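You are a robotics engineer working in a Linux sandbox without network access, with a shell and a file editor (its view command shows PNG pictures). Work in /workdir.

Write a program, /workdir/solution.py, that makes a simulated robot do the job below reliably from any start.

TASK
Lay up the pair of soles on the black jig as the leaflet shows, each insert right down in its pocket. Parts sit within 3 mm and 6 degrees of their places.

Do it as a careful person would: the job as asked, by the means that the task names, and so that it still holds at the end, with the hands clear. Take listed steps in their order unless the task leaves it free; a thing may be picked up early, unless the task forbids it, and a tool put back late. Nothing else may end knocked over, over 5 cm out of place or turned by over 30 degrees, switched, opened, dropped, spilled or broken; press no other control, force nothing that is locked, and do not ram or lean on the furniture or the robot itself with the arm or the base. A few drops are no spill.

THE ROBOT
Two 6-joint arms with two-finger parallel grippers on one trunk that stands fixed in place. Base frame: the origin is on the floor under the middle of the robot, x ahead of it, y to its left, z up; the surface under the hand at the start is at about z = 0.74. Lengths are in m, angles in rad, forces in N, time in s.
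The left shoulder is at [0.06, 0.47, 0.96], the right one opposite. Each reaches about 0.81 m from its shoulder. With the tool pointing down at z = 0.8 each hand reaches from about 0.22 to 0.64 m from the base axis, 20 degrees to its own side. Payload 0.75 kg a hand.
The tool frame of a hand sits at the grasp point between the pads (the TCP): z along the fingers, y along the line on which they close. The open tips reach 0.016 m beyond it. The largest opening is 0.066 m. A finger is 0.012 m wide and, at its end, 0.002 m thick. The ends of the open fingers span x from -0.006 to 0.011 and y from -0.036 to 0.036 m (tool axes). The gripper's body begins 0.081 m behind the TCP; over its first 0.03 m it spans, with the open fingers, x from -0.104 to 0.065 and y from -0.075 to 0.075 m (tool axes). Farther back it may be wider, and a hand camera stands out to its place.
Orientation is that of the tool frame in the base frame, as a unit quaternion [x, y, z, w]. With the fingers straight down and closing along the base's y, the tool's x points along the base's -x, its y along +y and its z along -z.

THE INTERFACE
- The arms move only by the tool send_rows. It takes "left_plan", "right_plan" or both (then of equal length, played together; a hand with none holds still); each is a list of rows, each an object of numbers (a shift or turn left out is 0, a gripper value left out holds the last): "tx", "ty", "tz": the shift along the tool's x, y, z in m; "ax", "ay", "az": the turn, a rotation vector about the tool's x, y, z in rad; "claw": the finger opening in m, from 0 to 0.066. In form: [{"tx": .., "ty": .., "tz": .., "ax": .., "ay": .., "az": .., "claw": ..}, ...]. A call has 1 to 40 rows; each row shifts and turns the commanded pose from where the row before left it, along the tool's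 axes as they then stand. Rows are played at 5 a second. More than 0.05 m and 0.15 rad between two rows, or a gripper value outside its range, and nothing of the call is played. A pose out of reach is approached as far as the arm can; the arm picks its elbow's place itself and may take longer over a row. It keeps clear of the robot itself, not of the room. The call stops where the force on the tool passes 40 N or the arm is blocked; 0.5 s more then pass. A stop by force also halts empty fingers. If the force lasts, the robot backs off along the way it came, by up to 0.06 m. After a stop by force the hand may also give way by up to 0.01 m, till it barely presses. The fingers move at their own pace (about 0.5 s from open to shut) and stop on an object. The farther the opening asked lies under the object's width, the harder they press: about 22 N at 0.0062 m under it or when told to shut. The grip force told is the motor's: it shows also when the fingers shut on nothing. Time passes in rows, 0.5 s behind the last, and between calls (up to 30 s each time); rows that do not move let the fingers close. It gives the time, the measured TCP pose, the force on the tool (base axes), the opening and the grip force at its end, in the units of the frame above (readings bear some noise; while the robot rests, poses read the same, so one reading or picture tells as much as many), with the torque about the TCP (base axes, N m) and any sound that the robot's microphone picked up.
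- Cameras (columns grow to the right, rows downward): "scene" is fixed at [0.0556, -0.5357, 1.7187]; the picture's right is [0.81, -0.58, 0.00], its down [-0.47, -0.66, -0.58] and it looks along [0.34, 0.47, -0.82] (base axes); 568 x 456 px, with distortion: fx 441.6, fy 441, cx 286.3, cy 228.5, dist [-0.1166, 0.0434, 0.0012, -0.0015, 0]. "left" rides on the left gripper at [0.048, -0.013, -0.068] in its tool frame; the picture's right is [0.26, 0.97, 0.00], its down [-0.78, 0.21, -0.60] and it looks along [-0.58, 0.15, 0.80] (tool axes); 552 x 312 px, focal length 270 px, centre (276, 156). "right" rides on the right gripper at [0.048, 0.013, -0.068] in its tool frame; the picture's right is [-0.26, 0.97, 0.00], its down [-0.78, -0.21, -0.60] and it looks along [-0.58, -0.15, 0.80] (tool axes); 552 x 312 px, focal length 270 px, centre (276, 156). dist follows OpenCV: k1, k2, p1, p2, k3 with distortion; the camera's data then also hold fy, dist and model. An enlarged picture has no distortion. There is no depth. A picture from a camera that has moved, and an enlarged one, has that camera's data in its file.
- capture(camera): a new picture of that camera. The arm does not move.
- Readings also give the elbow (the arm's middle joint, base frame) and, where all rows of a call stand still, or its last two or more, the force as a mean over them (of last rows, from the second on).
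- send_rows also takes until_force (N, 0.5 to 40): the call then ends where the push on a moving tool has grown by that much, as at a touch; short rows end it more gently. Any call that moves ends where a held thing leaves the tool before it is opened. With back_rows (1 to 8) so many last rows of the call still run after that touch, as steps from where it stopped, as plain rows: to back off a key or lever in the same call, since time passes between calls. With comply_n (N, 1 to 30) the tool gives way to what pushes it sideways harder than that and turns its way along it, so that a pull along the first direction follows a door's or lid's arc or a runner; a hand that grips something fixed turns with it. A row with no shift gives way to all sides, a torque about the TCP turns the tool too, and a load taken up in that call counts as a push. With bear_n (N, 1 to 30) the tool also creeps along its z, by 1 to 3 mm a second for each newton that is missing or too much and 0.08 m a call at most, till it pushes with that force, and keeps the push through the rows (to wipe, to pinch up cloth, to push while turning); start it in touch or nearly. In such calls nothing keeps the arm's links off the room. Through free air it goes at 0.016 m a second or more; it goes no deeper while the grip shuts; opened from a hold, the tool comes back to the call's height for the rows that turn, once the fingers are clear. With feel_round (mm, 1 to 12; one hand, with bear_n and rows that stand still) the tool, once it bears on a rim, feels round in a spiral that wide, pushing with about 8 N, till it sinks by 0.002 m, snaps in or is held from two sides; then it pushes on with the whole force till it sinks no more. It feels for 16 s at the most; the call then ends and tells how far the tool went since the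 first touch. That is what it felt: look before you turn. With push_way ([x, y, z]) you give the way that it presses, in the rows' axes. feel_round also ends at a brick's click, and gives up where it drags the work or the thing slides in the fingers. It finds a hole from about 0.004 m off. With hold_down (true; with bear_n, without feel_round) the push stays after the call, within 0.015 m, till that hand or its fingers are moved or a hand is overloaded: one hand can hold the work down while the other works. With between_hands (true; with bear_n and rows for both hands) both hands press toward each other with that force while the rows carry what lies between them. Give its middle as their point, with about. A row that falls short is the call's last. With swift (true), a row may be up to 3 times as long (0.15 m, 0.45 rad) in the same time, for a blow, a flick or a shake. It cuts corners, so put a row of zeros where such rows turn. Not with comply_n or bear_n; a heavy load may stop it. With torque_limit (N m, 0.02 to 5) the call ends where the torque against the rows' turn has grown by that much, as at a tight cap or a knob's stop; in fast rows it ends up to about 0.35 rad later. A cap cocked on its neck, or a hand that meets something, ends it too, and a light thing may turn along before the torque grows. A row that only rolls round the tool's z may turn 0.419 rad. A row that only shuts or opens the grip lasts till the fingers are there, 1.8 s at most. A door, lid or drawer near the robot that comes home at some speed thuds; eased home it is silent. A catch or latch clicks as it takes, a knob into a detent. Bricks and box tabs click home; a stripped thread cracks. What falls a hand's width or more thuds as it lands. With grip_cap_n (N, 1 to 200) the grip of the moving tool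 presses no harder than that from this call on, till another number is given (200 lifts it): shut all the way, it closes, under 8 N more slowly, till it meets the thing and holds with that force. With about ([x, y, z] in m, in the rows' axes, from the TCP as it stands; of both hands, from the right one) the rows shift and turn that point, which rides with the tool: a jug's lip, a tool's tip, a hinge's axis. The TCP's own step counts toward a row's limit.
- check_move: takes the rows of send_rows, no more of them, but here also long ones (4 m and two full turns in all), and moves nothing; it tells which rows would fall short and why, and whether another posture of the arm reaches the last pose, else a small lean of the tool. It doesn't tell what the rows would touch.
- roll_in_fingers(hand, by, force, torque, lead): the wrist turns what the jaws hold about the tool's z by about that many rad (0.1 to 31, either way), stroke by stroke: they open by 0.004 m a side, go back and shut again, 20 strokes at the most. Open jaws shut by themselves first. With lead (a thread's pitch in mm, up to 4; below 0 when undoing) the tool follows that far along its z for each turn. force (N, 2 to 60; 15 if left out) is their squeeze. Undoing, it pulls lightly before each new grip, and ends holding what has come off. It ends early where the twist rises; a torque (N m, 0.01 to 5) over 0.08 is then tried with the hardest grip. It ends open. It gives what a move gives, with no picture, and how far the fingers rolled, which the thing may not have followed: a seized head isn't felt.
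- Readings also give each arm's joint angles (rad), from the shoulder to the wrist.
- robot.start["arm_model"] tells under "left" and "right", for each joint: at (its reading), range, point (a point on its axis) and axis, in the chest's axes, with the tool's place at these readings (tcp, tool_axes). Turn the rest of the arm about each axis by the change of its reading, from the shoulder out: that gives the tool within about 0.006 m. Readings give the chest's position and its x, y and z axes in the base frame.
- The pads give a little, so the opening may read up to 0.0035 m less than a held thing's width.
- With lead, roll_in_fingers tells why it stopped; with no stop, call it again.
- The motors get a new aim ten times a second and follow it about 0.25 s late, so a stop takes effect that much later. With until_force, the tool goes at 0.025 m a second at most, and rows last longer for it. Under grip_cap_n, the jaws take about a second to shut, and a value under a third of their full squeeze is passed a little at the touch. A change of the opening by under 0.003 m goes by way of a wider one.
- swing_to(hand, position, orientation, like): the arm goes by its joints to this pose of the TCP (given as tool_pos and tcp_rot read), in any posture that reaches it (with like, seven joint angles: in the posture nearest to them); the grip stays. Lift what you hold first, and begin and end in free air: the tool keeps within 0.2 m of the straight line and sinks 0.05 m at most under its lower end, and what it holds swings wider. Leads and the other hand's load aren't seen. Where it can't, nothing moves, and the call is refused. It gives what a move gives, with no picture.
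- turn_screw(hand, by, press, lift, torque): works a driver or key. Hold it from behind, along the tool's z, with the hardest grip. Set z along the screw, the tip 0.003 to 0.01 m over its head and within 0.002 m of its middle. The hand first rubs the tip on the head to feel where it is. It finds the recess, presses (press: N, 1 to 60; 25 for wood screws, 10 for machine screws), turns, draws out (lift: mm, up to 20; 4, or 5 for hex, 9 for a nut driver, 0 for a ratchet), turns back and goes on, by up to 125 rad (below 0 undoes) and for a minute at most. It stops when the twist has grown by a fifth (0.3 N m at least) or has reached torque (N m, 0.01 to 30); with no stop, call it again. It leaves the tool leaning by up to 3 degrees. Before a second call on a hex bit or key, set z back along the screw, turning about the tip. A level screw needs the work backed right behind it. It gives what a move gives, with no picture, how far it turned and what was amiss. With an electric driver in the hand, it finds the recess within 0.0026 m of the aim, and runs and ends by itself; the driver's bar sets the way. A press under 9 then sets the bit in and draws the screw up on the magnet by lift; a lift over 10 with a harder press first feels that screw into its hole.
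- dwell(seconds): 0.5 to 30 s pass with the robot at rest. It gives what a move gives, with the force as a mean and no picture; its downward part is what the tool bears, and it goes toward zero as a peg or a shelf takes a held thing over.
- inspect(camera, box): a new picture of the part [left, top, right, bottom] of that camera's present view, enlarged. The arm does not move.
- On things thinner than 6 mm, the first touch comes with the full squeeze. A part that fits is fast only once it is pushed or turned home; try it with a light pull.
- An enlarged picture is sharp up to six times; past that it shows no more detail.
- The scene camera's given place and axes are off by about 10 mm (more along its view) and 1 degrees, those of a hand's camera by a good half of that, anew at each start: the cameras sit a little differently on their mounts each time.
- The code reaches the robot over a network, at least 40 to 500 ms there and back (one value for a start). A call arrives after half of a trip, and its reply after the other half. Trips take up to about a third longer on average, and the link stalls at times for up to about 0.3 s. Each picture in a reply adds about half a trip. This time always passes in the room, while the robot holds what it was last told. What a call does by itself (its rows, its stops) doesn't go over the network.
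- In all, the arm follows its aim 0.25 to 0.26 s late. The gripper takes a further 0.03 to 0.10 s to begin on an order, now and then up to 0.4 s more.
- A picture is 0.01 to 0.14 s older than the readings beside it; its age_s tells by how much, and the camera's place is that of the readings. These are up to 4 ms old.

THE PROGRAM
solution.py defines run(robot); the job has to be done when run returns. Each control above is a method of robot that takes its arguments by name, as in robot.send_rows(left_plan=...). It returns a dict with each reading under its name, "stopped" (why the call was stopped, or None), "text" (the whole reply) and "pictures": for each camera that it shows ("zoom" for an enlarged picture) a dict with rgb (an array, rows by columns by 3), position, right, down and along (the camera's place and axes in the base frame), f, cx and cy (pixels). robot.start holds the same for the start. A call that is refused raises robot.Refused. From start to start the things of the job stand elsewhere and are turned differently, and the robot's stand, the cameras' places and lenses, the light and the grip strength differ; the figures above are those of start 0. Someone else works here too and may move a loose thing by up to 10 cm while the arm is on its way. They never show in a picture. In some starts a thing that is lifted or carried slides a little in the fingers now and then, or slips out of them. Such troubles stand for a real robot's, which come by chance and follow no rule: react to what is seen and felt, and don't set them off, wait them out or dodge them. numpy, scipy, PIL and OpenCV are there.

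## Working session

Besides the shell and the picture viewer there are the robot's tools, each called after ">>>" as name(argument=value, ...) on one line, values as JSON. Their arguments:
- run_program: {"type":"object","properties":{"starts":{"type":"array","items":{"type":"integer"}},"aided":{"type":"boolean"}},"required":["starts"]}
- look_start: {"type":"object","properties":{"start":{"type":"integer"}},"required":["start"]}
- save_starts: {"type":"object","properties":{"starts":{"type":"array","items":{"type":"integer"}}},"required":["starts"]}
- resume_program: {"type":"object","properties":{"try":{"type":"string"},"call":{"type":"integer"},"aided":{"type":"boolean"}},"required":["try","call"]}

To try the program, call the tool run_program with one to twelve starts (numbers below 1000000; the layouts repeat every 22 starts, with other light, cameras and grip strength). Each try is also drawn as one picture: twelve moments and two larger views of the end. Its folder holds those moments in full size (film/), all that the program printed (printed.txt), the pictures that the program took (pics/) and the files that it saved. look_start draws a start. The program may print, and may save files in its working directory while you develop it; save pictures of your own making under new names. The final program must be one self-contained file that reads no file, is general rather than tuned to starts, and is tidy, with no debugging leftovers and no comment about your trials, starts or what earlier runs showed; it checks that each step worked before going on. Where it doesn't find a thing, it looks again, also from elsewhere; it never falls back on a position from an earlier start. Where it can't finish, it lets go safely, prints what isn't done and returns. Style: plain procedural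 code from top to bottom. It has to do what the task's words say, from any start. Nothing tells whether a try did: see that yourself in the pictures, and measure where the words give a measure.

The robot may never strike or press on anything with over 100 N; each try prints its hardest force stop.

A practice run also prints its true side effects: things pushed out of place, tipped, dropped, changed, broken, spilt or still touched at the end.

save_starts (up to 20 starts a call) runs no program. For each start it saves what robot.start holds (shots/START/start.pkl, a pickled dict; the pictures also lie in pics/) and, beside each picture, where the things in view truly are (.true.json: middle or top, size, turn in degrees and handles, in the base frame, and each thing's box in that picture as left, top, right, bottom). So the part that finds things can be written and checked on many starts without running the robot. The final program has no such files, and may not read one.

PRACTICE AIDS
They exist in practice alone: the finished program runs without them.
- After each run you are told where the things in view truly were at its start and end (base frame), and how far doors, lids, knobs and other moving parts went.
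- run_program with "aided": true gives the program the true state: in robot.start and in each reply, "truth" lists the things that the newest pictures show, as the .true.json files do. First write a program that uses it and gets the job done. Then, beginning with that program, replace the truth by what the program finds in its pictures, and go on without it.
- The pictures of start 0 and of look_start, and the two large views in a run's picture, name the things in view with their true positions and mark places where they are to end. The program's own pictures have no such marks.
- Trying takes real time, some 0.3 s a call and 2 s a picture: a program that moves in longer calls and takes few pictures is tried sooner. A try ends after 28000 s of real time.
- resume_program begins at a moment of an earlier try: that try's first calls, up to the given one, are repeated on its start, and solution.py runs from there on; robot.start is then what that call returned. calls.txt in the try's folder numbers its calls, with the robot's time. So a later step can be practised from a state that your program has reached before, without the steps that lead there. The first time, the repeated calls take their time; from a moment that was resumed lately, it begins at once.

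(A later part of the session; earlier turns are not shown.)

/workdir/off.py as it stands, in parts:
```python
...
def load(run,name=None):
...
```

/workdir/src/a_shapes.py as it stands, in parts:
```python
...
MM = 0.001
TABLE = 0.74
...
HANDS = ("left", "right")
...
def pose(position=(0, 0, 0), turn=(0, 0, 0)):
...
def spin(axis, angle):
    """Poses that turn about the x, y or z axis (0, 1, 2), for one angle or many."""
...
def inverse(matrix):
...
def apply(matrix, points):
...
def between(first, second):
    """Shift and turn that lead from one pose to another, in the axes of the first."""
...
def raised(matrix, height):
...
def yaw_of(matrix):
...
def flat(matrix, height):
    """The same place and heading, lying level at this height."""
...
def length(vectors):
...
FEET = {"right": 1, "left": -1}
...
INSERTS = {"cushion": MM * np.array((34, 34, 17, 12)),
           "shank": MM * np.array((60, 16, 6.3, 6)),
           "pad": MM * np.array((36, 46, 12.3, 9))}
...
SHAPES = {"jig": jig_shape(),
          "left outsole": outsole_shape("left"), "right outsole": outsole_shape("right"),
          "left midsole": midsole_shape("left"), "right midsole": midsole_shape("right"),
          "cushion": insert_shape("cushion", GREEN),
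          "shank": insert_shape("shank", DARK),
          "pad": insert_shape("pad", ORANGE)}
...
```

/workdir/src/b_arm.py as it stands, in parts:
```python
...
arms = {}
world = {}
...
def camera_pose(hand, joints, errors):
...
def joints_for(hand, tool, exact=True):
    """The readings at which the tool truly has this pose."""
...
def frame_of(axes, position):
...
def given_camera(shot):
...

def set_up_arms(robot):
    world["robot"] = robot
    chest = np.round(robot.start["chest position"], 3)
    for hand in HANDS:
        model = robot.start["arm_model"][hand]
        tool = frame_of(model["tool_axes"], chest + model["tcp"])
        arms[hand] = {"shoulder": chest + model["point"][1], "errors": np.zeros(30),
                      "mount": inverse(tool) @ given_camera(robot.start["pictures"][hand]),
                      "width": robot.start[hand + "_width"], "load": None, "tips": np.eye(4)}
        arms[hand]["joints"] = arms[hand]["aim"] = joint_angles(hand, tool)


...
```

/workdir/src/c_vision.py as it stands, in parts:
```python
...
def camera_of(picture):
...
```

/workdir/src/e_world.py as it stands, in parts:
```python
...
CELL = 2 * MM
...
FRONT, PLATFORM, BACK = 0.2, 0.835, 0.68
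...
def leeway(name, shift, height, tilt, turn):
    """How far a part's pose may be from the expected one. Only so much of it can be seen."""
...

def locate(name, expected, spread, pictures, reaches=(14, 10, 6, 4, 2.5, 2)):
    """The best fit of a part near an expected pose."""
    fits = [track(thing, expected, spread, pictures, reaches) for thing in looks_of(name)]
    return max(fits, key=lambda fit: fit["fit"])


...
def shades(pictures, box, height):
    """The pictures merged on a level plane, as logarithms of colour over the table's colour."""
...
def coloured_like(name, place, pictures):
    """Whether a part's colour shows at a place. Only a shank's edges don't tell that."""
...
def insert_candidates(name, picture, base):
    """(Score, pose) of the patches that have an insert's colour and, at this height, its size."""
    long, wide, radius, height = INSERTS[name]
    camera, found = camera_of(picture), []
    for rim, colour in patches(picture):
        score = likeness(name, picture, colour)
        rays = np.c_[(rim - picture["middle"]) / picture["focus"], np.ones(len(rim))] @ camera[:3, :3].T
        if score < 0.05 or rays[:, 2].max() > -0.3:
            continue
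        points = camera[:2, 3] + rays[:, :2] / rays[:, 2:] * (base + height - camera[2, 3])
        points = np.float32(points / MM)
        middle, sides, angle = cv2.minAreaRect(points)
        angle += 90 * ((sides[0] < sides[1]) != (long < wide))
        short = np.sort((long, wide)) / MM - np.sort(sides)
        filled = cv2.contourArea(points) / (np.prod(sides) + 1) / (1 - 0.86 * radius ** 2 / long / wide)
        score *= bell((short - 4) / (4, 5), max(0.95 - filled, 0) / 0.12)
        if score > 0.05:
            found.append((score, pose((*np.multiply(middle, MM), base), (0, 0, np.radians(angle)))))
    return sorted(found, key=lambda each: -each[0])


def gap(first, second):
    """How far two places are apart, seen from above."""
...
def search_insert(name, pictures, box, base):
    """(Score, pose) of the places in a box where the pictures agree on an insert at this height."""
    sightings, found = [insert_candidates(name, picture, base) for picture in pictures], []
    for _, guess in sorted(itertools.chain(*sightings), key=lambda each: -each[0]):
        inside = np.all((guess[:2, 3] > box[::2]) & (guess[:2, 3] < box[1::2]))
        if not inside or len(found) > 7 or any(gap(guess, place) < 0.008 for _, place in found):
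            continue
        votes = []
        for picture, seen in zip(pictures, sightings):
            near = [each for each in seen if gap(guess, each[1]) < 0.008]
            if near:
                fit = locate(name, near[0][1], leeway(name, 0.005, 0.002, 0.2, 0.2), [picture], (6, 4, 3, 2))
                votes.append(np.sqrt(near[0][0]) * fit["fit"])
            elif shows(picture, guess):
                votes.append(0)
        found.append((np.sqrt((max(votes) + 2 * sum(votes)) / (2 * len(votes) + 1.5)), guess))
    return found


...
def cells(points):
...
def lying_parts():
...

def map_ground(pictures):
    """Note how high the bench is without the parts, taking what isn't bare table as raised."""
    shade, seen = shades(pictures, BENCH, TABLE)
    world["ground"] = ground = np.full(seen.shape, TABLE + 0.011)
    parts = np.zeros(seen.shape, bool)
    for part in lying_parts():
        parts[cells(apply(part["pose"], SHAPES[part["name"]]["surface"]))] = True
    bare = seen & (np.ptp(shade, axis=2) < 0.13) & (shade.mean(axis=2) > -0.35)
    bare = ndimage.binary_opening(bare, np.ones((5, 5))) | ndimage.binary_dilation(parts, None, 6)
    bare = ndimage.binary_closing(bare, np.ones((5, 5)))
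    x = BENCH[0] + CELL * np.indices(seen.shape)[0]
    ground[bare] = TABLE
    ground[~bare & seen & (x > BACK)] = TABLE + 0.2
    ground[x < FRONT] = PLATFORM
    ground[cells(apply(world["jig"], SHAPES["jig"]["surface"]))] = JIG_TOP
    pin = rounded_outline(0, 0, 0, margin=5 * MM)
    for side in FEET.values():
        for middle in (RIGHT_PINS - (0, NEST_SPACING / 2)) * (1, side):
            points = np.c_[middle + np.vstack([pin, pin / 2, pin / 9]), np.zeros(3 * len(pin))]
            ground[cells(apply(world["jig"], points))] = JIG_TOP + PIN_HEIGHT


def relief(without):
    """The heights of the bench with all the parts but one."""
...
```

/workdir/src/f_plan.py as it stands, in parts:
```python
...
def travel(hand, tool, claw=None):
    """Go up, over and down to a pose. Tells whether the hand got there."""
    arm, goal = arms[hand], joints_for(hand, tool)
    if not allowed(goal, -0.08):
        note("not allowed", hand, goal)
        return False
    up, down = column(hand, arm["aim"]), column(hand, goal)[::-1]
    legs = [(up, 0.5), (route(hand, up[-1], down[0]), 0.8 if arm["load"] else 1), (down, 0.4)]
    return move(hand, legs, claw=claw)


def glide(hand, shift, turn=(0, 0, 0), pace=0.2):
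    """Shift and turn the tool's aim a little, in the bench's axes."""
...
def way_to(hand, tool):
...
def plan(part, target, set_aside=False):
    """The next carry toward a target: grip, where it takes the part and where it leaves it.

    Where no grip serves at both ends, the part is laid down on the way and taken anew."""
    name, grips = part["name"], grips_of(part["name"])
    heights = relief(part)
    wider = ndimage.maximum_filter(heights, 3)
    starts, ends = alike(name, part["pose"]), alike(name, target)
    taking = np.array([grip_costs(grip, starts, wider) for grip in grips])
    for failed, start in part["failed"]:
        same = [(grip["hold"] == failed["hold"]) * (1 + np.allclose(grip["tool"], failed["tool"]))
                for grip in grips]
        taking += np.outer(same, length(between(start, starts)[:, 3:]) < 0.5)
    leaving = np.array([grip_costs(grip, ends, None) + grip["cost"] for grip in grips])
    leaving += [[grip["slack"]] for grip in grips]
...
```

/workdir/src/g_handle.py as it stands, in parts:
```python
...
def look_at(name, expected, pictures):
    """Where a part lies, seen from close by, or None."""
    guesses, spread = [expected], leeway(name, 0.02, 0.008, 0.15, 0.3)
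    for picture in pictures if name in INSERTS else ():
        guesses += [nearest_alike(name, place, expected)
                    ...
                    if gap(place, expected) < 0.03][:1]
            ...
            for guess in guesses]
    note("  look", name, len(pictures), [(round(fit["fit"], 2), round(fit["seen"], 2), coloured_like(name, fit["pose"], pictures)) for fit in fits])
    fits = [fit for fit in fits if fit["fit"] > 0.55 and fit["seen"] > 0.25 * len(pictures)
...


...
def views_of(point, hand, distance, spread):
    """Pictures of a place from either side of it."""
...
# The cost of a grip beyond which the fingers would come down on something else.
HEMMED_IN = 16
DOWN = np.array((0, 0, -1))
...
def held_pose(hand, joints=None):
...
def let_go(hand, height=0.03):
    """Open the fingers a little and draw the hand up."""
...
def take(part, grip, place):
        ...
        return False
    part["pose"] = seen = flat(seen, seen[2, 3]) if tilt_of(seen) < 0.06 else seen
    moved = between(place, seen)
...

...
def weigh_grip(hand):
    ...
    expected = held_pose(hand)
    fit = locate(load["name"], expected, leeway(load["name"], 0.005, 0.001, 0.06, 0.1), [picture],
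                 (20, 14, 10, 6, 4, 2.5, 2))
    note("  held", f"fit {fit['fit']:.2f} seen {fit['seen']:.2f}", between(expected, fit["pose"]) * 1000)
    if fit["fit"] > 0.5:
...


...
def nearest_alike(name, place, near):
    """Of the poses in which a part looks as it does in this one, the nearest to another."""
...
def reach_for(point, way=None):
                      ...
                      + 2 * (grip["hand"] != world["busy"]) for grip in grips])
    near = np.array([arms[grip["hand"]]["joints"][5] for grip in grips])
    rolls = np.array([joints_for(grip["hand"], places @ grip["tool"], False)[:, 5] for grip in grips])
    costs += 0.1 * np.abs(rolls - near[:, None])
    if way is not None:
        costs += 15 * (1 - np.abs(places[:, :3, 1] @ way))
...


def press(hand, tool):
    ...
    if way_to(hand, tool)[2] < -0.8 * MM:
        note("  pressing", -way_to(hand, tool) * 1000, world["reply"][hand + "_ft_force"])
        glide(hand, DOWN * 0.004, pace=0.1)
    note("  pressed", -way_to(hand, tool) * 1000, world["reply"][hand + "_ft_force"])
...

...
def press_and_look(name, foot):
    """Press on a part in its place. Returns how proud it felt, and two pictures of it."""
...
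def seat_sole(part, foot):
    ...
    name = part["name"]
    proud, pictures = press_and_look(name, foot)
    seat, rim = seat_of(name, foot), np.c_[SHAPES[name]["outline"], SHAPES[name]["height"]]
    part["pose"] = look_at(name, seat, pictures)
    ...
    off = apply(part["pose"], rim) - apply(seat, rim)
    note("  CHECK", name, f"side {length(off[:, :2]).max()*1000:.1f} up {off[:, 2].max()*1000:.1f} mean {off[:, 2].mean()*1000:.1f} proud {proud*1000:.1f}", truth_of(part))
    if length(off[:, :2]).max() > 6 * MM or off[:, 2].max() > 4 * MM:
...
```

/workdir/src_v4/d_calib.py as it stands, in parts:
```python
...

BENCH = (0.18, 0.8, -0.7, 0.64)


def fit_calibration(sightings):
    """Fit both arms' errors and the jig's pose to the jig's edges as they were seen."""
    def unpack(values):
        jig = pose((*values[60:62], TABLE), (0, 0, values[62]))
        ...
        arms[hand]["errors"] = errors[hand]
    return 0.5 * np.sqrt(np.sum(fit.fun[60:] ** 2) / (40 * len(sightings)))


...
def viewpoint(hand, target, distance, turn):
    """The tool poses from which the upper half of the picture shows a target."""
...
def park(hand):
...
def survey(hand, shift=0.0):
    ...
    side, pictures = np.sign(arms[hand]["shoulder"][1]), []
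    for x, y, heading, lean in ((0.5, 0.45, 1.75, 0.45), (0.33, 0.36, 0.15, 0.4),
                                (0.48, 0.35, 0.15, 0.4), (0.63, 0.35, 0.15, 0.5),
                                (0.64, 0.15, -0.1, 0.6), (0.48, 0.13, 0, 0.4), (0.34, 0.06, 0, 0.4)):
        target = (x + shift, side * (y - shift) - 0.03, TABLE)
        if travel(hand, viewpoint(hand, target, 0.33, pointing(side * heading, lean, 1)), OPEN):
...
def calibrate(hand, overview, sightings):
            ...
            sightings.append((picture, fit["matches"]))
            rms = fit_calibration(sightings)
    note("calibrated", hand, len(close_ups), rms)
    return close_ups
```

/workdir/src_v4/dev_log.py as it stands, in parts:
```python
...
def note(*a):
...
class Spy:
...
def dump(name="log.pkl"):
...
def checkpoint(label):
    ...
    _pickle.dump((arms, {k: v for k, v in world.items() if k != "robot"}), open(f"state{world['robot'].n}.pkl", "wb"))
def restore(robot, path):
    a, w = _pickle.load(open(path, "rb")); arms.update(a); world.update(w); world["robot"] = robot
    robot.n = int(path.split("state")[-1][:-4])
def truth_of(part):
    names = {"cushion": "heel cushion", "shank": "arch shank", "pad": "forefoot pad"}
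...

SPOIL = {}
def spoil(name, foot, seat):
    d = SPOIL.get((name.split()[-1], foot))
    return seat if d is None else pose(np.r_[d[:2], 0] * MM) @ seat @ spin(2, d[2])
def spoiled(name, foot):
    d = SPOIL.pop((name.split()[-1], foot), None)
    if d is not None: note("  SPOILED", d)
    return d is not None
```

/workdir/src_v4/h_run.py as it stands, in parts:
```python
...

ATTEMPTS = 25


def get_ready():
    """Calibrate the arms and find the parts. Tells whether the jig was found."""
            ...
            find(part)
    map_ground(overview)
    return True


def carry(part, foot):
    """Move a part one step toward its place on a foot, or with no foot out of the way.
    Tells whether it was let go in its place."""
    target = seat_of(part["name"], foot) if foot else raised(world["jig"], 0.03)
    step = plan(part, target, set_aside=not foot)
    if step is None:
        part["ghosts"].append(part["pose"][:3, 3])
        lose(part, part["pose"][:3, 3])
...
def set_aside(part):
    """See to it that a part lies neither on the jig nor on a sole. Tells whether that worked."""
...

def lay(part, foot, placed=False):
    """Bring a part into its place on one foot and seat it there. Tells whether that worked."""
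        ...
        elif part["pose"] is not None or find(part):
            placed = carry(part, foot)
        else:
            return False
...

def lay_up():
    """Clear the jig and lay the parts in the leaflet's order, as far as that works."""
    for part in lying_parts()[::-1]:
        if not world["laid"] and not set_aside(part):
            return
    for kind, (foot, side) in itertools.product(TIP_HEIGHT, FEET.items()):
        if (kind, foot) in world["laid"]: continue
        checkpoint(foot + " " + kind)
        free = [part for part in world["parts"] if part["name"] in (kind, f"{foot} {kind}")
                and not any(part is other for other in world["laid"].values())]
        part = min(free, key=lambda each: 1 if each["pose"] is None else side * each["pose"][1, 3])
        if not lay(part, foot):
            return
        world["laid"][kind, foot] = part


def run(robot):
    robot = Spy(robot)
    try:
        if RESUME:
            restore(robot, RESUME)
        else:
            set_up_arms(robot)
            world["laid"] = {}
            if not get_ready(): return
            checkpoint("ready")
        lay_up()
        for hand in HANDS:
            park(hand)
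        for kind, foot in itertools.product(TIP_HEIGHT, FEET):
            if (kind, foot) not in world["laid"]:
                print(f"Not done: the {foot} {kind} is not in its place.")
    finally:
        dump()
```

```bash
cd /workdir && cat > t32.py <<'EOF'
from off import *
for run in sys.argv[1:]:
    L=load(run);known=[]
    for p in L:
        for t in p['truth'] or []:
            if p['load'] and p['load']['name'].split()[-1] in t['name']: continue
            if not any(k['name']==t['name'] and length(np.subtract(k['centre'],t['centre']))<.008 for k in known):
                known.append(t)
                if p['n']>34 and p['tag']!='check' and (p['tag'] not in('survey','jig') or sum(k['name']==t['name'] for k in known)>(1 if 'sole' in t['name'] else 2)): print(run,p['n'],p['tag'],t['name'],t['centre'],t['yaw'],t['tilt'])
EOF
python t32.py 022_start{1,2,3} 021_start0 017_start{0,1} | head -70; python t32.py 022_start5 | head -8
```

```text
022_start1 91 take far arch shank [0.409, -0.236, 0.743] 29.0 0
022_start1 113 take far right-foot outsole [0.459, -0.08, 0.761] -76.0 0
022_start1 243 take far left-foot midsole [0.525, -0.298, 0.752] 59.0 0
022_start2 165 take far right-foot outsole [0.503, -0.002, 0.761] 89.0 0
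022_start2 256 take far right-foot midsole [0.584, -0.352, 0.752] -30.0 0
022_start2 327 take near heel cushion [0.366, 0.074, 0.746] -61.0 0
022_start2 566 take far arch shank [0.556, 0.127, 0.743] 179.0 0
022_start3 124 take far arch shank [0.469, -0.34, 0.743] -14.0 0
022_start3 157 take far right-foot outsole [0.486, 0.351, 0.749] 91.0 0
022_start3 178 take far right-foot outsole [0.499, 0.022, 0.761] 91.0 0
022_start3 180 take near right-foot outsole [0.489, -0.033, 0.761] 91.0 0
022_start3 308 find left-foot outsole [0.509, 0.095, 0.758] 4.0 12
022_start3 372 take far right-foot midsole [0.588, -0.397, 0.752] 46.0 0
022_start3 431 take far left-foot midsole [0.526, -0.248, 0.752] -14.0 0
021_start0 288 take far left-foot outsole [0.481, 0.012, 0.761] 0.0 0
021_start0 288 take far left-foot midsole [0.49, 0.013, 0.778] 0.0 4
021_start0 288 take far heel cushion [0.321, 0.274, 0.746] -67.0 0
021_start0 288 take far arch shank [0.348, -0.321, 0.743] -179.0 0
021_start0 288 take far forefoot pad [0.372, -0.249, 0.744] -166.0 0
021_start0 288 take far right-foot outsole [0.482, -0.11, 0.761] 0.0 0
021_start0 288 take far right-foot midsole [0.481, -0.11, 0.768] -1.0 0
021_start0 288 take far heel cushion [0.359, 0.118, 0.746] 68.0 0
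021_start0 288 take far arch shank [0.272, 0.129, 0.743] 101.0 0
021_start0 288 take far shank rest [0.298, 0.01, 0.745] -90.0 0
021_start0 288 take far leaflet [0.802, 0.003, 0.873] -87.0 0
021_start0 299 insert shank rest [0.298, -0.11, 0.745] -90.0 0
017_start0 91 take far arch shank [0.349, -0.321, 0.743] -180.0 0
017_start0 112 take far right-foot outsole [0.452, 0.013, 0.761] 91.0 0
017_start0 251 take far left-foot midsole [0.532, -0.259, 0.752] -15.0 0
017_start1 91 take far arch shank [0.405, -0.236, 0.743] -166.0 0
017_start1 113 take far right-foot outsole [0.513, 0.025, 0.769] 13.0 5
017_start1 125 take far right-foot outsole [0.515, 0.013, 0.767] 11.0 3
017_start1 364 take far left-foot midsole [0.527, -0.298, 0.752] 59.0 0
017_start1 628 take far left-foot midsole [0.361, 0.362, 0.962] -1.0 17
017_start1 628 take far heel cushion [0.287, 0.366, 0.99] 19.0 17
017_start1 628 take far arch shank [0.348, 0.367, 0.976] 179.0 88
017_start1 633 find left-foot midsole [0.398, 0.028, 0.931] -50.0 13
017_start1 633 find heel cushion [0.349, 0.089, 0.919] -29.0 13
017_start1 633 find arch shank [0.389, 0.046, 0.937] 131.0 89
017_start1 636 find left-foot midsole [0.494, 0.072, 0.936] -50.0 4
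017_start1 636 find heel cushion [0.443, 0.133, 0.935] -24.0 4
017_start1 636 find arch shank [0.486, 0.089, 0.945] 137.0 104
017_start1 639 take far left-foot midsole [0.449, -0.029, 0.834] -37.0 3
017_start1 639 take far heel cushion [0.388, 0.02, 0.844] -14.0 3
017_start1 639 take far arch shank [0.443, -0.01, 0.845] 141.0 90
017_start1 641 take near left-foot midsole [0.434, -0.067, 0.787] -37.0 1
017_start1 641 take near heel cushion [0.372, -0.018, 0.793] -14.0 1
017_start1 641 take near arch shank [0.427, -0.048, 0.797] 141.0 90
017_start1 645 find arch shank [0.35, 0.375, 0.976] 177.0 89
017_start1 651 take far left-foot midsole [0.323, 0.071, 0.837] -117.0 3
017_start1 651 take far heel cushion [0.361, 0.141, 0.838] -95.0 3
017_start1 651 take far arch shank [0.337, 0.084, 0.846] 62.0 119
017_start1 654 find left-foot midsole [0.32, 0.04, 0.932] -56.0 10
017_start1 654 find heel cushion [0.277, 0.106, 0.924] -33.0 10
017_start1 654 find arch shank [0.316, 0.06, 0.938] 122.0 128
017_start1 657 find left-foot midsole [0.41, 0.08, 0.938] -56.0 5
017_start1 657 find heel cushion [0.366, 0.146, 0.937] -32.0 5
017_start1 657 find arch shank [0.406, 0.099, 0.946] 122.0 129
017_start1 660 take far left-foot midsole [0.364, 0.023, 0.824] -53.0 4
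017_start1 660 take far heel cushion [0.319, 0.087, 0.834] -31.0 4
017_start1 660 take far arch shank [0.36, 0.041, 0.834] 126.0 131
017_start1 663 find left-foot midsole [0.302, -0.009, 0.925] -77.0 3
017_start1 663 find heel cushion [0.286, 0.068, 0.926] -55.0 3
017_start1 663 find arch shank [0.305, 0.01, 0.933] 102.0 132
017_start1 665 find left-foot midsole [0.388, 0.04, 0.93] -60.0 4
017_start1 665 find heel cushion [0.35, 0.11, 0.929] -38.0 4
017_start1 665 find arch shank [0.386, 0.06, 0.938] 119.0 132
017_start1 669 take far heel cushion [0.289, 0.366, 0.981] 22.0 10
017_start1 677 take far left-foot midsole [0.307, -0.051, 0.837] -100.0 3
017_start1 677 take far heel cushion [0.322, 0.026, 0.837] -77.0 3
022_start5 73 take near arch shank [0.469, -0.03, 0.755] 28.0 0
022_start5 133 take far arch shank [0.406, -0.32, 0.743] 150.0 0
022_start5 154 take far right-foot outsole [0.453, 0.022, 0.761] 90.0 0
022_start5 544 take far arch shank [0.472, -0.118, 0.775] -2.0 4
022_start5 587 find parts bin [0.773, 0.371, 0.802] -82.0 0
022_start5 827 insert left-foot midsole [0.505, -0.181, 0.83] -1.0 0
022_start5 827 insert heel cushion [0.426, -0.177, 0.835] -47.0 0
022_start5 829 insert left-foot midsole [0.506, -0.13, 0.808] -1.0 1
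```

```bash
cd /workdir && cat > ed.py <<'EOF'
def edit(path, *pairs):
    s=open(path).read()
    for a,b in pairs:
        assert s.count(a)==1,(path,a,s.count(a))
        s=s.replace(a,b)
    open(path,'w').write(s)
def cut(path,a,b=None):
    s=open(path).read();i=s.index(a);return s[i:s.index(b,i) if b else None]
EOF
python - <<'EOF'
from ed import *
edit('src/e_world.py',
(cut('src/e_world.py','def map_ground','    ground[x < FRONT]'),'''def map_ground(pictures):
    """Note the heights of the bench and the jig, and of clutter: what isn't bare table or a part."""
    shade, seen = shades(pictures, BENCH, TABLE)
    world["ground"] = ground = np.full(seen.shape, TABLE)
    parts = np.zeros(seen.shape, bool)
    for part in lying_parts():
        parts[cells(apply(part["pose"], SHAPES[part["name"]]["surface"]))] = True
    bare = seen & (np.ptp(shade, axis=2) < 0.13) & (shade.mean(axis=2) > -0.35)
    bare = ndimage.binary_opening(bare, np.ones((5, 5))) | ndimage.binary_dilation(parts, None, 6)
    bare = ndimage.binary_closing(bare, np.ones((5, 5)))
    x = BENCH[0] + CELL * np.indices(seen.shape)[0]
    world["clutter"] = TABLE + ~bare * np.where(seen & (x > BACK), 0.2, 0.011)
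    world["clutter"][cells(apply(world["jig"], SHAPES["jig"]["surface"]))] = TABLE
'''))
edit('src/f_plan.py',
('    heights = relief(part)\n','    heights = np.maximum(relief(part), world["clutter"])\n'))
edit('src/g_handle.py',('HEMMED_IN = 16','HEMMED_IN = 13'),
('''        note("  pressing", -way_to(hand, tool) * 1000, world["reply"][hand + "_ft_force"])
''',''))
edit('src/h_run.py',
('part["ghosts"].append(part["pose"][:3, 3])','part["ghosts"].append(part["pose"])'),
('''    target = seat_of(part["name"], foot) if foot else raised(world["jig"], 0.03)
''','''    side = np.sign(part["pose"][1, 3] - world["jig"][1, 3])
    target = seat_of(part["name"], foot) if foot else world["jig"] @ pose((0, 0.05 * side, 0.03))
'''),
('''            placed = carry(part, foot)
''','''            placed = carry(part, foot) or (
                part["pose"] is not None and gap(part["pose"], seat_of(part["name"], foot)) < 2 * MM)
'''),
(cut('src/h_run.py','def lay_up'),'''def lay_up():
    """Clear the jig and lay the parts in the leaflet's order. Tells whether all went in."""
    if not all(set_aside(part) for part in lying_parts()[::-1]):
        return False
    for kind, (foot, side) in itertools.product(KINDS, FEET.items()):
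        checkpoint(foot + " " + kind)
        free = [part for part in world["parts"] if part["name"] in (kind, f"{foot} {kind}")
                and not any(part is other for other in world["laid"].values())]
        part = min(free, key=lambda each: 1 if each["pose"] is None else side * each["pose"][1, 3])
        if not lay(part, foot):
            return False
        world["laid"][kind, foot] = part
    return True


def look_over():
    """Look at the finished soles once more, and seat again any insert that has left its pocket."""
    for foot in FEET:
        world["tag"] = "over"
        pictures = views_of(world["laid"]["midsole", foot]["pose"][:3, 3], foot, 0.2, 0.03)
        for kind in INSERTS:
            seat = seat_of(kind, foot)
            seen = look_at(kind, seat, pictures) if pictures else seat
            note("  over", kind, foot, seen is not None and between(seat, seen) * 1000)
            if seen is None or gap(seen, seat) > 3 * MM:
                part = world["laid"].pop((kind, foot))
                if lay(part, foot, placed=True):
                    world["laid"][kind, foot] = part


def withdraw():
    """Set down whatever is still held, and take both hands clear of the work."""
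    for hand in HANDS:
        if arms[hand]["load"]:
            height = held_pose(hand)[2, 3] - relief(None)[cells(held_pose(hand)[:3, 3])]
            glide(hand, DOWN * height)
            let_go(hand)
        park(hand)


def run(robot):
    world.clear()
    world.update(robot=robot, laid={})
    set_up_arms(robot.start)
    try:
        if get_ready() and lay_up():
            look_over()
    except robot.Refused as refusal:
        print(f"A call was refused: {refusal}")
    finally:
        withdraw()
    for kind, foot in itertools.product(KINDS, FEET):
        if (kind, foot) not in world["laid"]:
            print(f"Not done: the {foot} {kind} is not in its place.")
'''),
('ATTEMPTS = 25\n','KINDS = ("outsole", "midsole", "cushion", "shank", "pad")\nATTEMPTS = 25\n'),
('''        else:
            return False
        sight_fingertips''','''        else:
            print("The jig was not found.")
            return False
        sight_fingertips'''),
('''    map_ground(overview)
''','''    map_ground(overview)
    checkpoint("ready")
'''))
edit('src/b_arm.py',
(cut('src/b_arm.py','def set_up_arms','        arms[hand]["joints"] = arms'),'''def set_up_arms(start):
    chest = np.round(start["chest position"], 3)
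    for hand in HANDS:
        model = start["arm_model"][hand]
        tool = frame_of(model["tool_axes"], chest + model["tcp"])
        arms[hand] = {"shoulder": chest + model["point"][1], "errors": np.zeros(30),
                      "mount": inverse(tool) @ given_camera(start["pictures"][hand]),
                      "width": start[hand + "_width"], "load": None, "tips": np.eye(4)}
'''))
edit('src/dev_log.py',(cut('src/dev_log.py','SPOIL = {}'),''),(cut('src/dev_log.py','def restore','def truth_of'),''))
open('src/x5.py','w').write('''

_run = run
def run(robot):
    try:
        _run(Spy(robot))
    finally:
        dump()
''')
open('src/x9.py','w').write('''

SPOIL = {}
_set_up, _insert, _seat_of = set_up_arms, insert, seat_of
def set_up_arms(start):
    _set_up(start)
    rng = np.random.default_rng(int(abs(start["left_tool_pos"][0]) * 1e5))
    for kind in INSERTS:
        for foot in FEET:
            a, r = rng.uniform(0, 6.28), rng.uniform(2.5, 4.5)
            SPOIL[kind, foot] = (r * np.cos(a), r * np.sin(a), rng.choice((0, 0, 0.1, -0.1)))
def insert(part, hand, foot, seat):
    global seat_of
    d = SPOIL.pop((part["name"], foot), None)
    if d is not None:
        note("  SPOILED", d)
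        seat_of = lambda n, f: pose(np.r_[d[:2], 0] * MM) @ _seat_of(n, f) @ spin(2, d[2])
    try:
        return _insert(part, hand, foot, seat)
    finally:
        seat_of = _seat_of
''')
EOF
cat > final.py <<'EOF'
import re,glob
src=''.join(open(f).read() for f in sorted(glob.glob('/workdir/src/[a-h]_*.py')) if 'dev_' not in f)
lines=[l for l in src.split('\n') if not re.match(r'\s*(note\(|checkpoint\(|world\["tag"\] =)',l)]
out='\n'.join(lines).rstrip()+'\n'
open('/workdir/final_solution.py','w').write(out)
compile(out,'final','exec');print(len(lines),'lines')
for i,l in enumerate(out.split('\n'),1):
    if len(l)>100: print(i,len(l),l)
EOF
python final.py
```

```text
1707 lines
397 101         picture.update(errors=errors, camera=camera_pose(picture["hand"], picture["joints"], errors))
611 102     tools = np.concatenate([viewpoint(hand, apply(world["jig"], np.array([(x, y, 0)]))[0], far, turns)
633 101                                 (0.64, 0.15, -0.1, 0.6), (0.48, 0.13, 0, 0.4), (0.34, 0.06, 0, 0.4)):
706 101     arms[hand]["table"] = np.median(pixels[brightness > 0.7 * np.percentile(brightness, 80)], axis=0)
758 102                 rims = cv2.findContours(np.uint8(inside), cv2.RETR_EXTERNAL, cv2.CHAIN_APPROX_NONE)[0]
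770 104         rays = np.c_[(rim - picture["middle"]) / picture["focus"], np.ones(len(rim))] @ camera[:3, :3].T
778 104         filled = cv2.contourArea(points) / (np.prod(sides) + 1) / (1 - 0.86 * radius ** 2 / long / wide)
806 109                 fit = locate(name, near[0][1], leeway(name, 0.005, 0.002, 0.2, 0.2), [picture], (6, 4, 3, 2))
843 101     """Note the heights of the bench and the jig, and of clutter: what isn't bare table or a part."""
1119 101     points = np.vstack([np.c_[grown * share, 0 * grown[:, 0]] for share in (1, 0.8, 0.6, 0.4, 0.15)])
1129 101                 spots.extend(places[clear[under].all(axis=1) & (bearing[under].mean(axis=1) > 0.85)])
1180 107     fits = [locate(name, guess, spread, pictures, (20, 14, 10, 6, 4, 2.5, 2)[2 * (guess is not expected):])
1465 102     rolls = np.array([joints_for(grip["hand"], places @ grip["tool"], False)[:, 5] for grip in grips])
1510 102         out = MM * np.sum((pixels - here) * across, axis=1) / np.sum((beyond - here) * across, axis=1)
1650 101                 part["pose"] is not None and gap(part["pose"], seat_of(part["name"], foot)) < 2 * MM)
```

```bash
cd /workdir && python - <<'EOF'
from ed import *
edit('src/c_vision.py',
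('''        picture.update(errors=errors, camera=camera_pose(picture["hand"], picture["joints"], errors))
''','''        picture["errors"] = errors
        picture["camera"] = camera_pose(picture["hand"], picture["joints"], errors)
'''))
edit('src/d_calib.py',
('''    tools = np.concatenate([viewpoint(hand, apply(world["jig"], np.array([(x, y, 0)]))[0], far, turns)
                            for x in (-0.03, 0.03) for y in (-0.03, 0.03) for far in (0.17, 0.27)])
''','''    targets = apply(world["jig"], 0.03 * np.array([(-1, -1, 0), (-1, 1, 0), (1, -1, 0), (1, 1, 0)]))
    tools = np.concatenate([viewpoint(hand, target, distance, turns)
                            for target in targets for distance in (0.17, 0.27)])
'''),
('''    for x, y, heading, lean in ((0.5, 0.45, 1.75, 0.45), (0.33, 0.36, 0.15, 0.4),
                                (0.48, 0.35, 0.15, 0.4), (0.63, 0.35, 0.15, 0.5),
                                (0.64, 0.15, -0.1, 0.6), (0.48, 0.13, 0, 0.4), (0.34, 0.06, 0, 0.4)):
''','''    for x, y, heading, lean in SURVEY:
'''),
('''BENCH = (0.18, 0.8, -0.7, 0.64)
''','''BENCH = (0.18, 0.8, -0.7, 0.64)
# Places on one half of the bench to look at, with the heading and the lean of the fingers.
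SURVEY = ((0.5, 0.45, 1.75, 0.45), (0.33, 0.36, 0.15, 0.4), (0.48, 0.35, 0.15, 0.4),
          (0.63, 0.35, 0.15, 0.5), (0.64, 0.15, -0.1, 0.6), (0.48, 0.13, 0, 0.4),
          (0.34, 0.06, 0, 0.4))
'''),
('''    return 0.5 * np.sqrt(np.sum(fit.fun[60:] ** 2) / (40 * len(sightings)))
''','''    note("rms", len(sightings), 0.5 * np.sqrt(np.sum(fit.fun[60:] ** 2) / (40 * len(sightings)))) if len(sightings) in (12, 24) else 0
'''),
('rms = fit_calibration','fit_calibration'),
(', len(close_ups), rms)',', len(close_ups))'))
edit('src/e_world.py',
('''    arms[hand]["table"] = np.median(pixels[brightness > 0.7 * np.percentile(brightness, 80)], axis=0)
''','''    light = brightness > 0.7 * np.percentile(brightness, 80)
    arms[hand]["table"] = np.median(pixels[light], axis=0)
'''),
('''rims = cv2.findContours(np.uint8(inside), cv2.RETR_EXTERNAL, cv2.CHAIN_APPROX_NONE)[0]
''','''rims, _ = cv2.findContours(
                    np.uint8(inside), cv2.RETR_EXTERNAL, cv2.CHAIN_APPROX_NONE)
'''),
('''        rays = np.c_[(rim - picture["middle"]) / picture["focus"], np.ones(len(rim))] @ camera[:3, :3].T
''','''        rays = np.c_[rim - picture["middle"], np.full(len(rim), picture["focus"])]
        rays = rays @ camera[:3, :3].T / picture["focus"]
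'''),
('''        filled = cv2.contourArea(points) / (np.prod(sides) + 1) / (1 - 0.86 * radius ** 2 / long / wide)
''','''        filled = cv2.contourArea(points) / (np.prod(sides) + 1) / fullness
'''),
('''    camera, found = camera_of(picture), []
''','''    fullness = 1 - (4 - np.pi) * radius ** 2 / (long * wide)
    camera, found = camera_of(picture), []
'''),
('''                fit = locate(name, near[0][1], leeway(name, 0.005, 0.002, 0.2, 0.2), [picture], (6, 4, 3, 2))
''','''                fit = locate(name, near[0][1], spread, [picture], (6, 4, 3, 2))
'''),
('''for picture in pictures], []
    for _, guess''','''for picture in pictures], []
    spread = leeway(name, 0.005, 0.002, 0.2, 0.2)
    for _, guess'''),
('''"""Note the heights of the bench and the jig, and of clutter: what isn't bare table or a part."""''',
 '''"""Note the heights of bench and jig, and of clutter: all that isn't bare table or a part."""'''),
('def locate(name, expected, spread, pictures, reaches=(14, 10, 6, 4, 2.5, 2)):','def locate(name, expected, spread, pictures, reaches=(20, 14, 10, 6, 4, 2.5, 2)):'))
edit('src/f_plan.py',
('''    points = np.vstack([np.c_[grown * share, 0 * grown[:, 0]] for share in (1, 0.8, 0.6, 0.4, 0.15)])
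''','''    grown = np.c_[grown, np.zeros(len(grown))]
    points = np.vstack([grown * share for share in (1, 0.8, 0.6, 0.4, 0.15)])
'''),
('''                spots.extend(places[clear[under].all(axis=1) & (bearing[under].mean(axis=1) > 0.85)])
''','''                borne = bearing[under].mean(axis=1) > 0.85
                spots.extend(places[borne & clear[under].all(axis=1)])
'''))
edit('src/g_handle.py',
(cut('src/g_handle.py','    guesses, spread = [expected]','    note("  look"'),'''    spread = leeway(name, 0.02, 0.008, 0.15, 0.3)
    fits = [locate(name, expected, spread, pictures)]
    for picture in pictures if name in INSERTS else ():
        near = [nearest_alike(name, place, expected)
                for _, place in insert_candidates(name, picture, expected[2, 3])
                if gap(place, expected) < 0.03]
        fits += [locate(name, place, spread, pictures, (10, 6, 4, 2.5, 2)) for place in near[:1]]
'''),
('''    fit = locate(load["name"], expected, leeway(load["name"], 0.005, 0.001, 0.06, 0.1), [picture],
                 (20, 14, 10, 6, 4, 2.5, 2))
''','''    fit = locate(load["name"], expected, leeway(load["name"], 0.005, 0.001, 0.06, 0.1), [picture])
'''),
('''    near = np.array([arms[grip["hand"]]["joints"][5] for grip in grips])
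    rolls = np.array([joints_for(grip["hand"], places @ grip["tool"], False)[:, 5] for grip in grips])
    costs += 0.1 * np.abs(rolls - near[:, None])
''','''    rolls = [joints_for(grip["hand"], places @ grip["tool"], exact=False)[:, 5]
             - arms[grip["hand"]]["joints"][5] for grip in grips]
    costs += 0.1 * np.abs(rolls)
'''),
('''        out = MM * np.sum((pixels - here) * across, axis=1) / np.sum((beyond - here) * across, axis=1)
        layers.append(np.ma.masked_array(out, ~found))
''','''        out, per_mm = (np.sum((each - here) * across, axis=1) for each in (pixels, beyond))
        layers.append(np.ma.masked_array(MM * out / per_mm, ~found))
'''),
('''    part["pose"] = seen = flat(seen''','''    note("    seen", between(place, seen) * 1000, f"z {seen[2,3]:.4f}")
    part["pose"] = seen = flat(seen'''),
('''    proud, pictures = press_and_look(name, foot)
    seat, rim''','''    _, pictures = press_and_look(name, foot)
    seat, rim'''),
('''mean {off[:, 2].mean()*1000:.1f} proud {proud*1000:.1f}''','''mean {off[:, 2].mean()*1000:.1f} proud {_*1000:.1f}'''))
edit('src/h_run.py',
('''carry(part, foot) or (
                part["pose"] is not None and gap(part["pose"], seat_of(part["name"], foot)) < 2 * MM)
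''','''carry(part, foot) or lies_at(part, seat_of(part["name"], foot))
'''),
('''def lay(part''','''def lies_at(part, seat):
    if part["pose"] is None:
        return False
    off = between(nearest_alike(part["name"], seat, part["pose"]), part["pose"])
    return length(off[:2]) < 2 * MM and abs(off[5]) < 0.05


def lay(part'''))
EOF
python final.py; ./mk.sh x5.py x9.py
cat > t33.py <<'EOF'
from off import *
L=load('022_start5');P={p['n']:p for p in L}
a,w=pickle.load(open('runs/022_start5/state449.pkl','rb'));world.update(w)
seat=seat_of('shank','right')
for ns in ((479,481),(862,864),(948,950),(447,449),(544,546)):
    pics=[P[n] for n in ns if n in P];print(ns,[p['tag'] for p in pics],[(t['centre'],t['yaw']) for t in pics[0]['truth'] if t['name']=='arch shank'])
    r=look_at('shank',seat,pics);print(coloured_like('shank',seat,pics),None if r is None else (r[:3,3],np.degrees(yaw_of(r))))
EOF
python t33.py
```

```text
1722 lines
1827 ../solution.py
(479, 481) ['check', 'check'] [([0.262, -0.024, 0.743], 76.0), ([0.466, -0.128, 0.778], -3.0)]
  look shank 2 [(np.float64(0.47), np.float64(2.0), True), (np.float64(0.82), np.float64(2.0), True), (np.float64(0.82), np.float64(2.0), True)]
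True (array([ 0.4681, -0.1268,  0.7728]), np.float64(-3.390639050165227))
(862, 864) ['check', 'check'] [([0.262, -0.024, 0.743], 76.0), ([0.475, -0.118, 0.775], 0.0)]
  look shank 2 [(np.float64(0.9), np.float64(2.0), True), (np.float64(0.98), np.float64(2.0), True), (np.float64(0.98), np.float64(2.0), True)]
True (array([ 0.4781, -0.117 ,  0.7704]), np.float64(0.004912284473565616))
(948, 950) ['check', 'check'] [([0.262, -0.024, 0.743], 76.0), ([0.495, -0.108, 0.776], 11.0)]
  look shank 2 [(np.float64(0.76), np.float64(2.0), False)]
False None
(447, 449) ['check', 'check'] [([0.262, -0.024, 0.743], 76.0), ([0.406, -0.32, 0.743], 150.0)]
  look shank 2 [(np.float64(0.67), np.float64(0.81), False)]
False None
(544, 546) ['take far', 'take near'] [([0.262, -0.024, 0.743], 76.0), ([0.472, -0.118, 0.775], -2.0)]
  look shank 2 [(np.float64(0.9), np.float64(1.23), True), (np.float64(0.94), np.float64(1.29), True)]
True (array([ 0.4752, -0.1172,  0.7709]), np.float64(-0.5475336880689705))
```

>>> run_program(starts=[5,9,10,4], aided=true)

```text
start 5: the program ran to its end; ended at 1093 s after 536 calls; force stops 0; side effects: none; picture: runs/023_start5/film.png
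truly, at the start (base frame, m): left-foot outsole middle [0.443, 0.18, 0.749], turned -4.0 degrees; left-foot midsole middle [0.492, -0.25, 0.752], turned -180.0 degrees; heel cushion middle [0.278, 0.103, 0.746], turned -62.0 degrees; arch shank middle [0.262, -0.024, 0.743], turned 76.0 degrees; forefoot pad middle [0.315, -0.266, 0.744], turned 83.0 degrees; right-foot outsole middle [0.476, 0.395, 0.749], turned -11.0 degrees; right-foot midsole middle [0.537, -0.464, 0.752], turned -143.0 degrees; heel cushion middle [0.319, 0.353, 0.746], turned 3.0 degrees; arch shank middle [0.468, -0.126, 0.755], turned 14.0 degrees; forefoot pad middle [0.304, -0.376, 0.744], turned -43.0 degrees; shank rest middle [0.298, 0.01, 0.745], turned -90.0 degrees; shank rest middle [0.298, -0.11, 0.745], turned -90.0 degrees
truly, at the end (base frame, m): left-foot outsole middle [0.482, 0.011, 0.761], turned 0.0 degrees; left-foot midsole middle [0.481, 0.011, 0.768], turned 1.0 degrees; heel cushion middle [0.403, -0.114, 0.773], turned -166.0 degrees; arch shank middle [0.462, 0.018, 0.773], turned -179.0 degrees; forefoot pad middle [0.531, 0.011, 0.768], turned 0.0 degrees; right-foot outsole middle [0.482, -0.111, 0.761], turned 0.0 degrees; right-foot midsole middle [0.482, -0.112, 0.768], turned 0.0 degrees; heel cushion middle [0.402, 0.012, 0.773], turned -153.0 degrees; arch shank middle [0.465, -0.12, 0.773], turned 0.0 degrees; forefoot pad middle [0.532, -0.112, 0.768], turned -180.0 degrees; shank rest middle [0.298, -0.11, 0.745], turned -90.0 degrees; shank rest middle [0.298, 0.01, 0.745], turned -90.0 degrees

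start 9: the program ran to its end; ended at 1328 s after 717 calls; force stops 0; side effects: none; picture: runs/023_start9/film.png
truly, at the start (base frame, m): left-foot outsole middle [0.529, 0.145, 0.749], turned 0.0 degrees; left-foot midsole middle [0.604, -0.24, 0.752], turned 169.0 degrees; heel cushion middle [0.424, 0.286, 0.746], turned -2.0 degrees; arch shank middle [0.485, -0.05, 0.755], turned 46.0 degrees; forefoot pad middle [0.363, -0.269, 0.744], turned -172.0 degrees; right-foot outsole middle [0.56, 0.376, 0.749], turned 98.0 degrees; right-foot midsole middle [0.605, -0.428, 0.752], turned -137.0 degrees; heel cushion middle [0.344, 0.083, 0.746], turned -21.0 degrees; arch shank middle [0.332, -0.097, 0.752], turned 42.0 degrees; forefoot pad middle [0.376, -0.371, 0.744], turned -22.0 degrees; shank rest middle [0.348, 0.01, 0.745], turned -90.0 degrees; shank rest middle [0.343, -0.069, 0.745], turned -90.0 degrees
truly, at the end (base frame, m): left-foot outsole middle [0.532, 0.01, 0.761], turned 0.0 degrees; left-foot midsole middle [0.532, 0.01, 0.768], turned 1.0 degrees; heel cushion middle [0.452, 0.01, 0.773], turned -87.0 degrees; arch shank middle [0.511, -0.119, 0.773], turned 0.0 degrees; forefoot pad middle [0.582, 0.01, 0.768], turned 1.0 degrees; right-foot outsole middle [0.53, -0.111, 0.761], turned 0.0 degrees; right-foot midsole middle [0.53, -0.111, 0.768], turned 0.0 degrees; heel cushion middle [0.45, -0.113, 0.773], turned -51.0 degrees; arch shank middle [0.514, 0.017, 0.773], turned -179.0 degrees; forefoot pad middle [0.58, -0.111, 0.768], turned -180.0 degrees; shank rest middle [0.343, -0.069, 0.745], turned -90.0 degrees; shank rest middle [0.348, 0.01, 0.745], turned -90.0 degrees

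start 10: the program ran to its end; ended at 1343 s after 684 calls; force stops 0; side effects: none; picture: runs/023_start10/film.png
truly, at the start (base frame, m): left-foot outsole middle [0.484, 0.15, 0.749], turned -4.0 degrees; left-foot midsole middle [0.519, -0.235, 0.752], turned 0.0 degrees; heel cushion middle [0.296, 0.12, 0.746], turned 107.0 degrees; arch shank middle [0.454, 0.042, 0.755], turned -60.0 degrees; forefoot pad middle [0.36, -0.26, 0.744], turned 125.0 degrees; right-foot outsole middle [0.412, 0.363, 0.749], turned 175.0 degrees; right-foot midsole middle [0.463, -0.399, 0.752], turned 18.0 degrees; heel cushion middle [0.381, 0.261, 0.746], turned 122.0 degrees; arch shank middle [0.332, -0.101, 0.754], turned -42.0 degrees; forefoot pad middle [0.299, -0.176, 0.744], turned 156.0 degrees; shank rest middle [0.298, 0.01, 0.745], turned -90.0 degrees; shank rest middle [0.301, -0.069, 0.745], turned -101.0 degrees
truly, at the end (base frame, m): left-foot outsole middle [0.481, 0.01, 0.761], turned 0.0 degrees; left-foot midsole middle [0.481, 0.01, 0.768], turned 0.0 degrees; heel cushion middle [0.403, -0.11, 0.773], turned 6.0 degrees; arch shank middle [0.462, 0.018, 0.773], turned 0.0 degrees; forefoot pad middle [0.534, -0.109, 0.768], turned -1.0 degrees; right-foot outsole middle [0.482, -0.11, 0.761], turned 0.0 degrees; right-foot midsole middle [0.483, -0.11, 0.768], turned -1.0 degrees; heel cushion middle [0.401, 0.012, 0.773], turned -34.0 degrees; arch shank middle [0.465, -0.117, 0.773], turned -1.0 degrees; forefoot pad middle [0.531, 0.01, 0.768], turned 0.0 degrees; shank rest middle [0.303, -0.067, 0.745], turned -99.0 degrees; shank rest middle [0.298, 0.01, 0.745], turned -90.0 degrees

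start 4: the program ran to its end; ended at 1242 s after 607 calls; force stops 0; side effects: none; picture: runs/023_start4/film.png
truly, at the start (base frame, m): left-foot outsole middle [0.543, 0.173, 0.749], turned 0.0 degrees; left-foot midsole middle [0.568, -0.281, 0.752], turned 170.0 degrees; heel cushion middle [0.366, 0.173, 0.746], turned -118.0 degrees; arch shank middle [0.486, -0.093, 0.755], turned 81.0 degrees; forefoot pad middle [0.323, -0.191, 0.744], turned -100.0 degrees; right-foot outsole middle [0.47, 0.378, 0.749], turned 139.0 degrees; right-foot midsole middle [0.507, -0.477, 0.752], turned -78.0 degrees; heel cushion middle [0.309, 0.297, 0.746], turned -125.0 degrees; arch shank middle [0.4, -0.226, 0.743], turned -84.0 degrees; forefoot pad middle [0.333, -0.342, 0.744], turned 17.0 degrees; shank rest middle [0.348, 0.01, 0.745], turned -90.0 degrees; shank rest middle [0.348, -0.11, 0.745], turned -90.0 degrees
truly, at the end (base frame, m): left-foot outsole middle [0.531, 0.012, 0.761], turned 0.0 degrees; left-foot midsole middle [0.532, 0.012, 0.768], turned 0.0 degrees; heel cushion middle [0.451, -0.112, 0.773], turned 161.0 degrees; arch shank middle [0.513, 0.02, 0.773], turned 0.0 degrees; forefoot pad middle [0.582, 0.012, 0.768], turned 180.0 degrees; right-foot outsole middle [0.531, -0.11, 0.761], turned 0.0 degrees; right-foot midsole middle [0.531, -0.111, 0.768], turned 0.0 degrees; heel cushion middle [0.452, 0.014, 0.773], turned 69.0 degrees; arch shank middle [0.513, -0.118, 0.773], turned 180.0 degrees; forefoot pad middle [0.582, -0.11, 0.768], turned -179.0 degrees; shank rest middle [0.348, -0.11, 0.745], turned -90.0 degrees; shank rest middle [0.348, 0.01, 0.745], turned -90.0 degrees
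```

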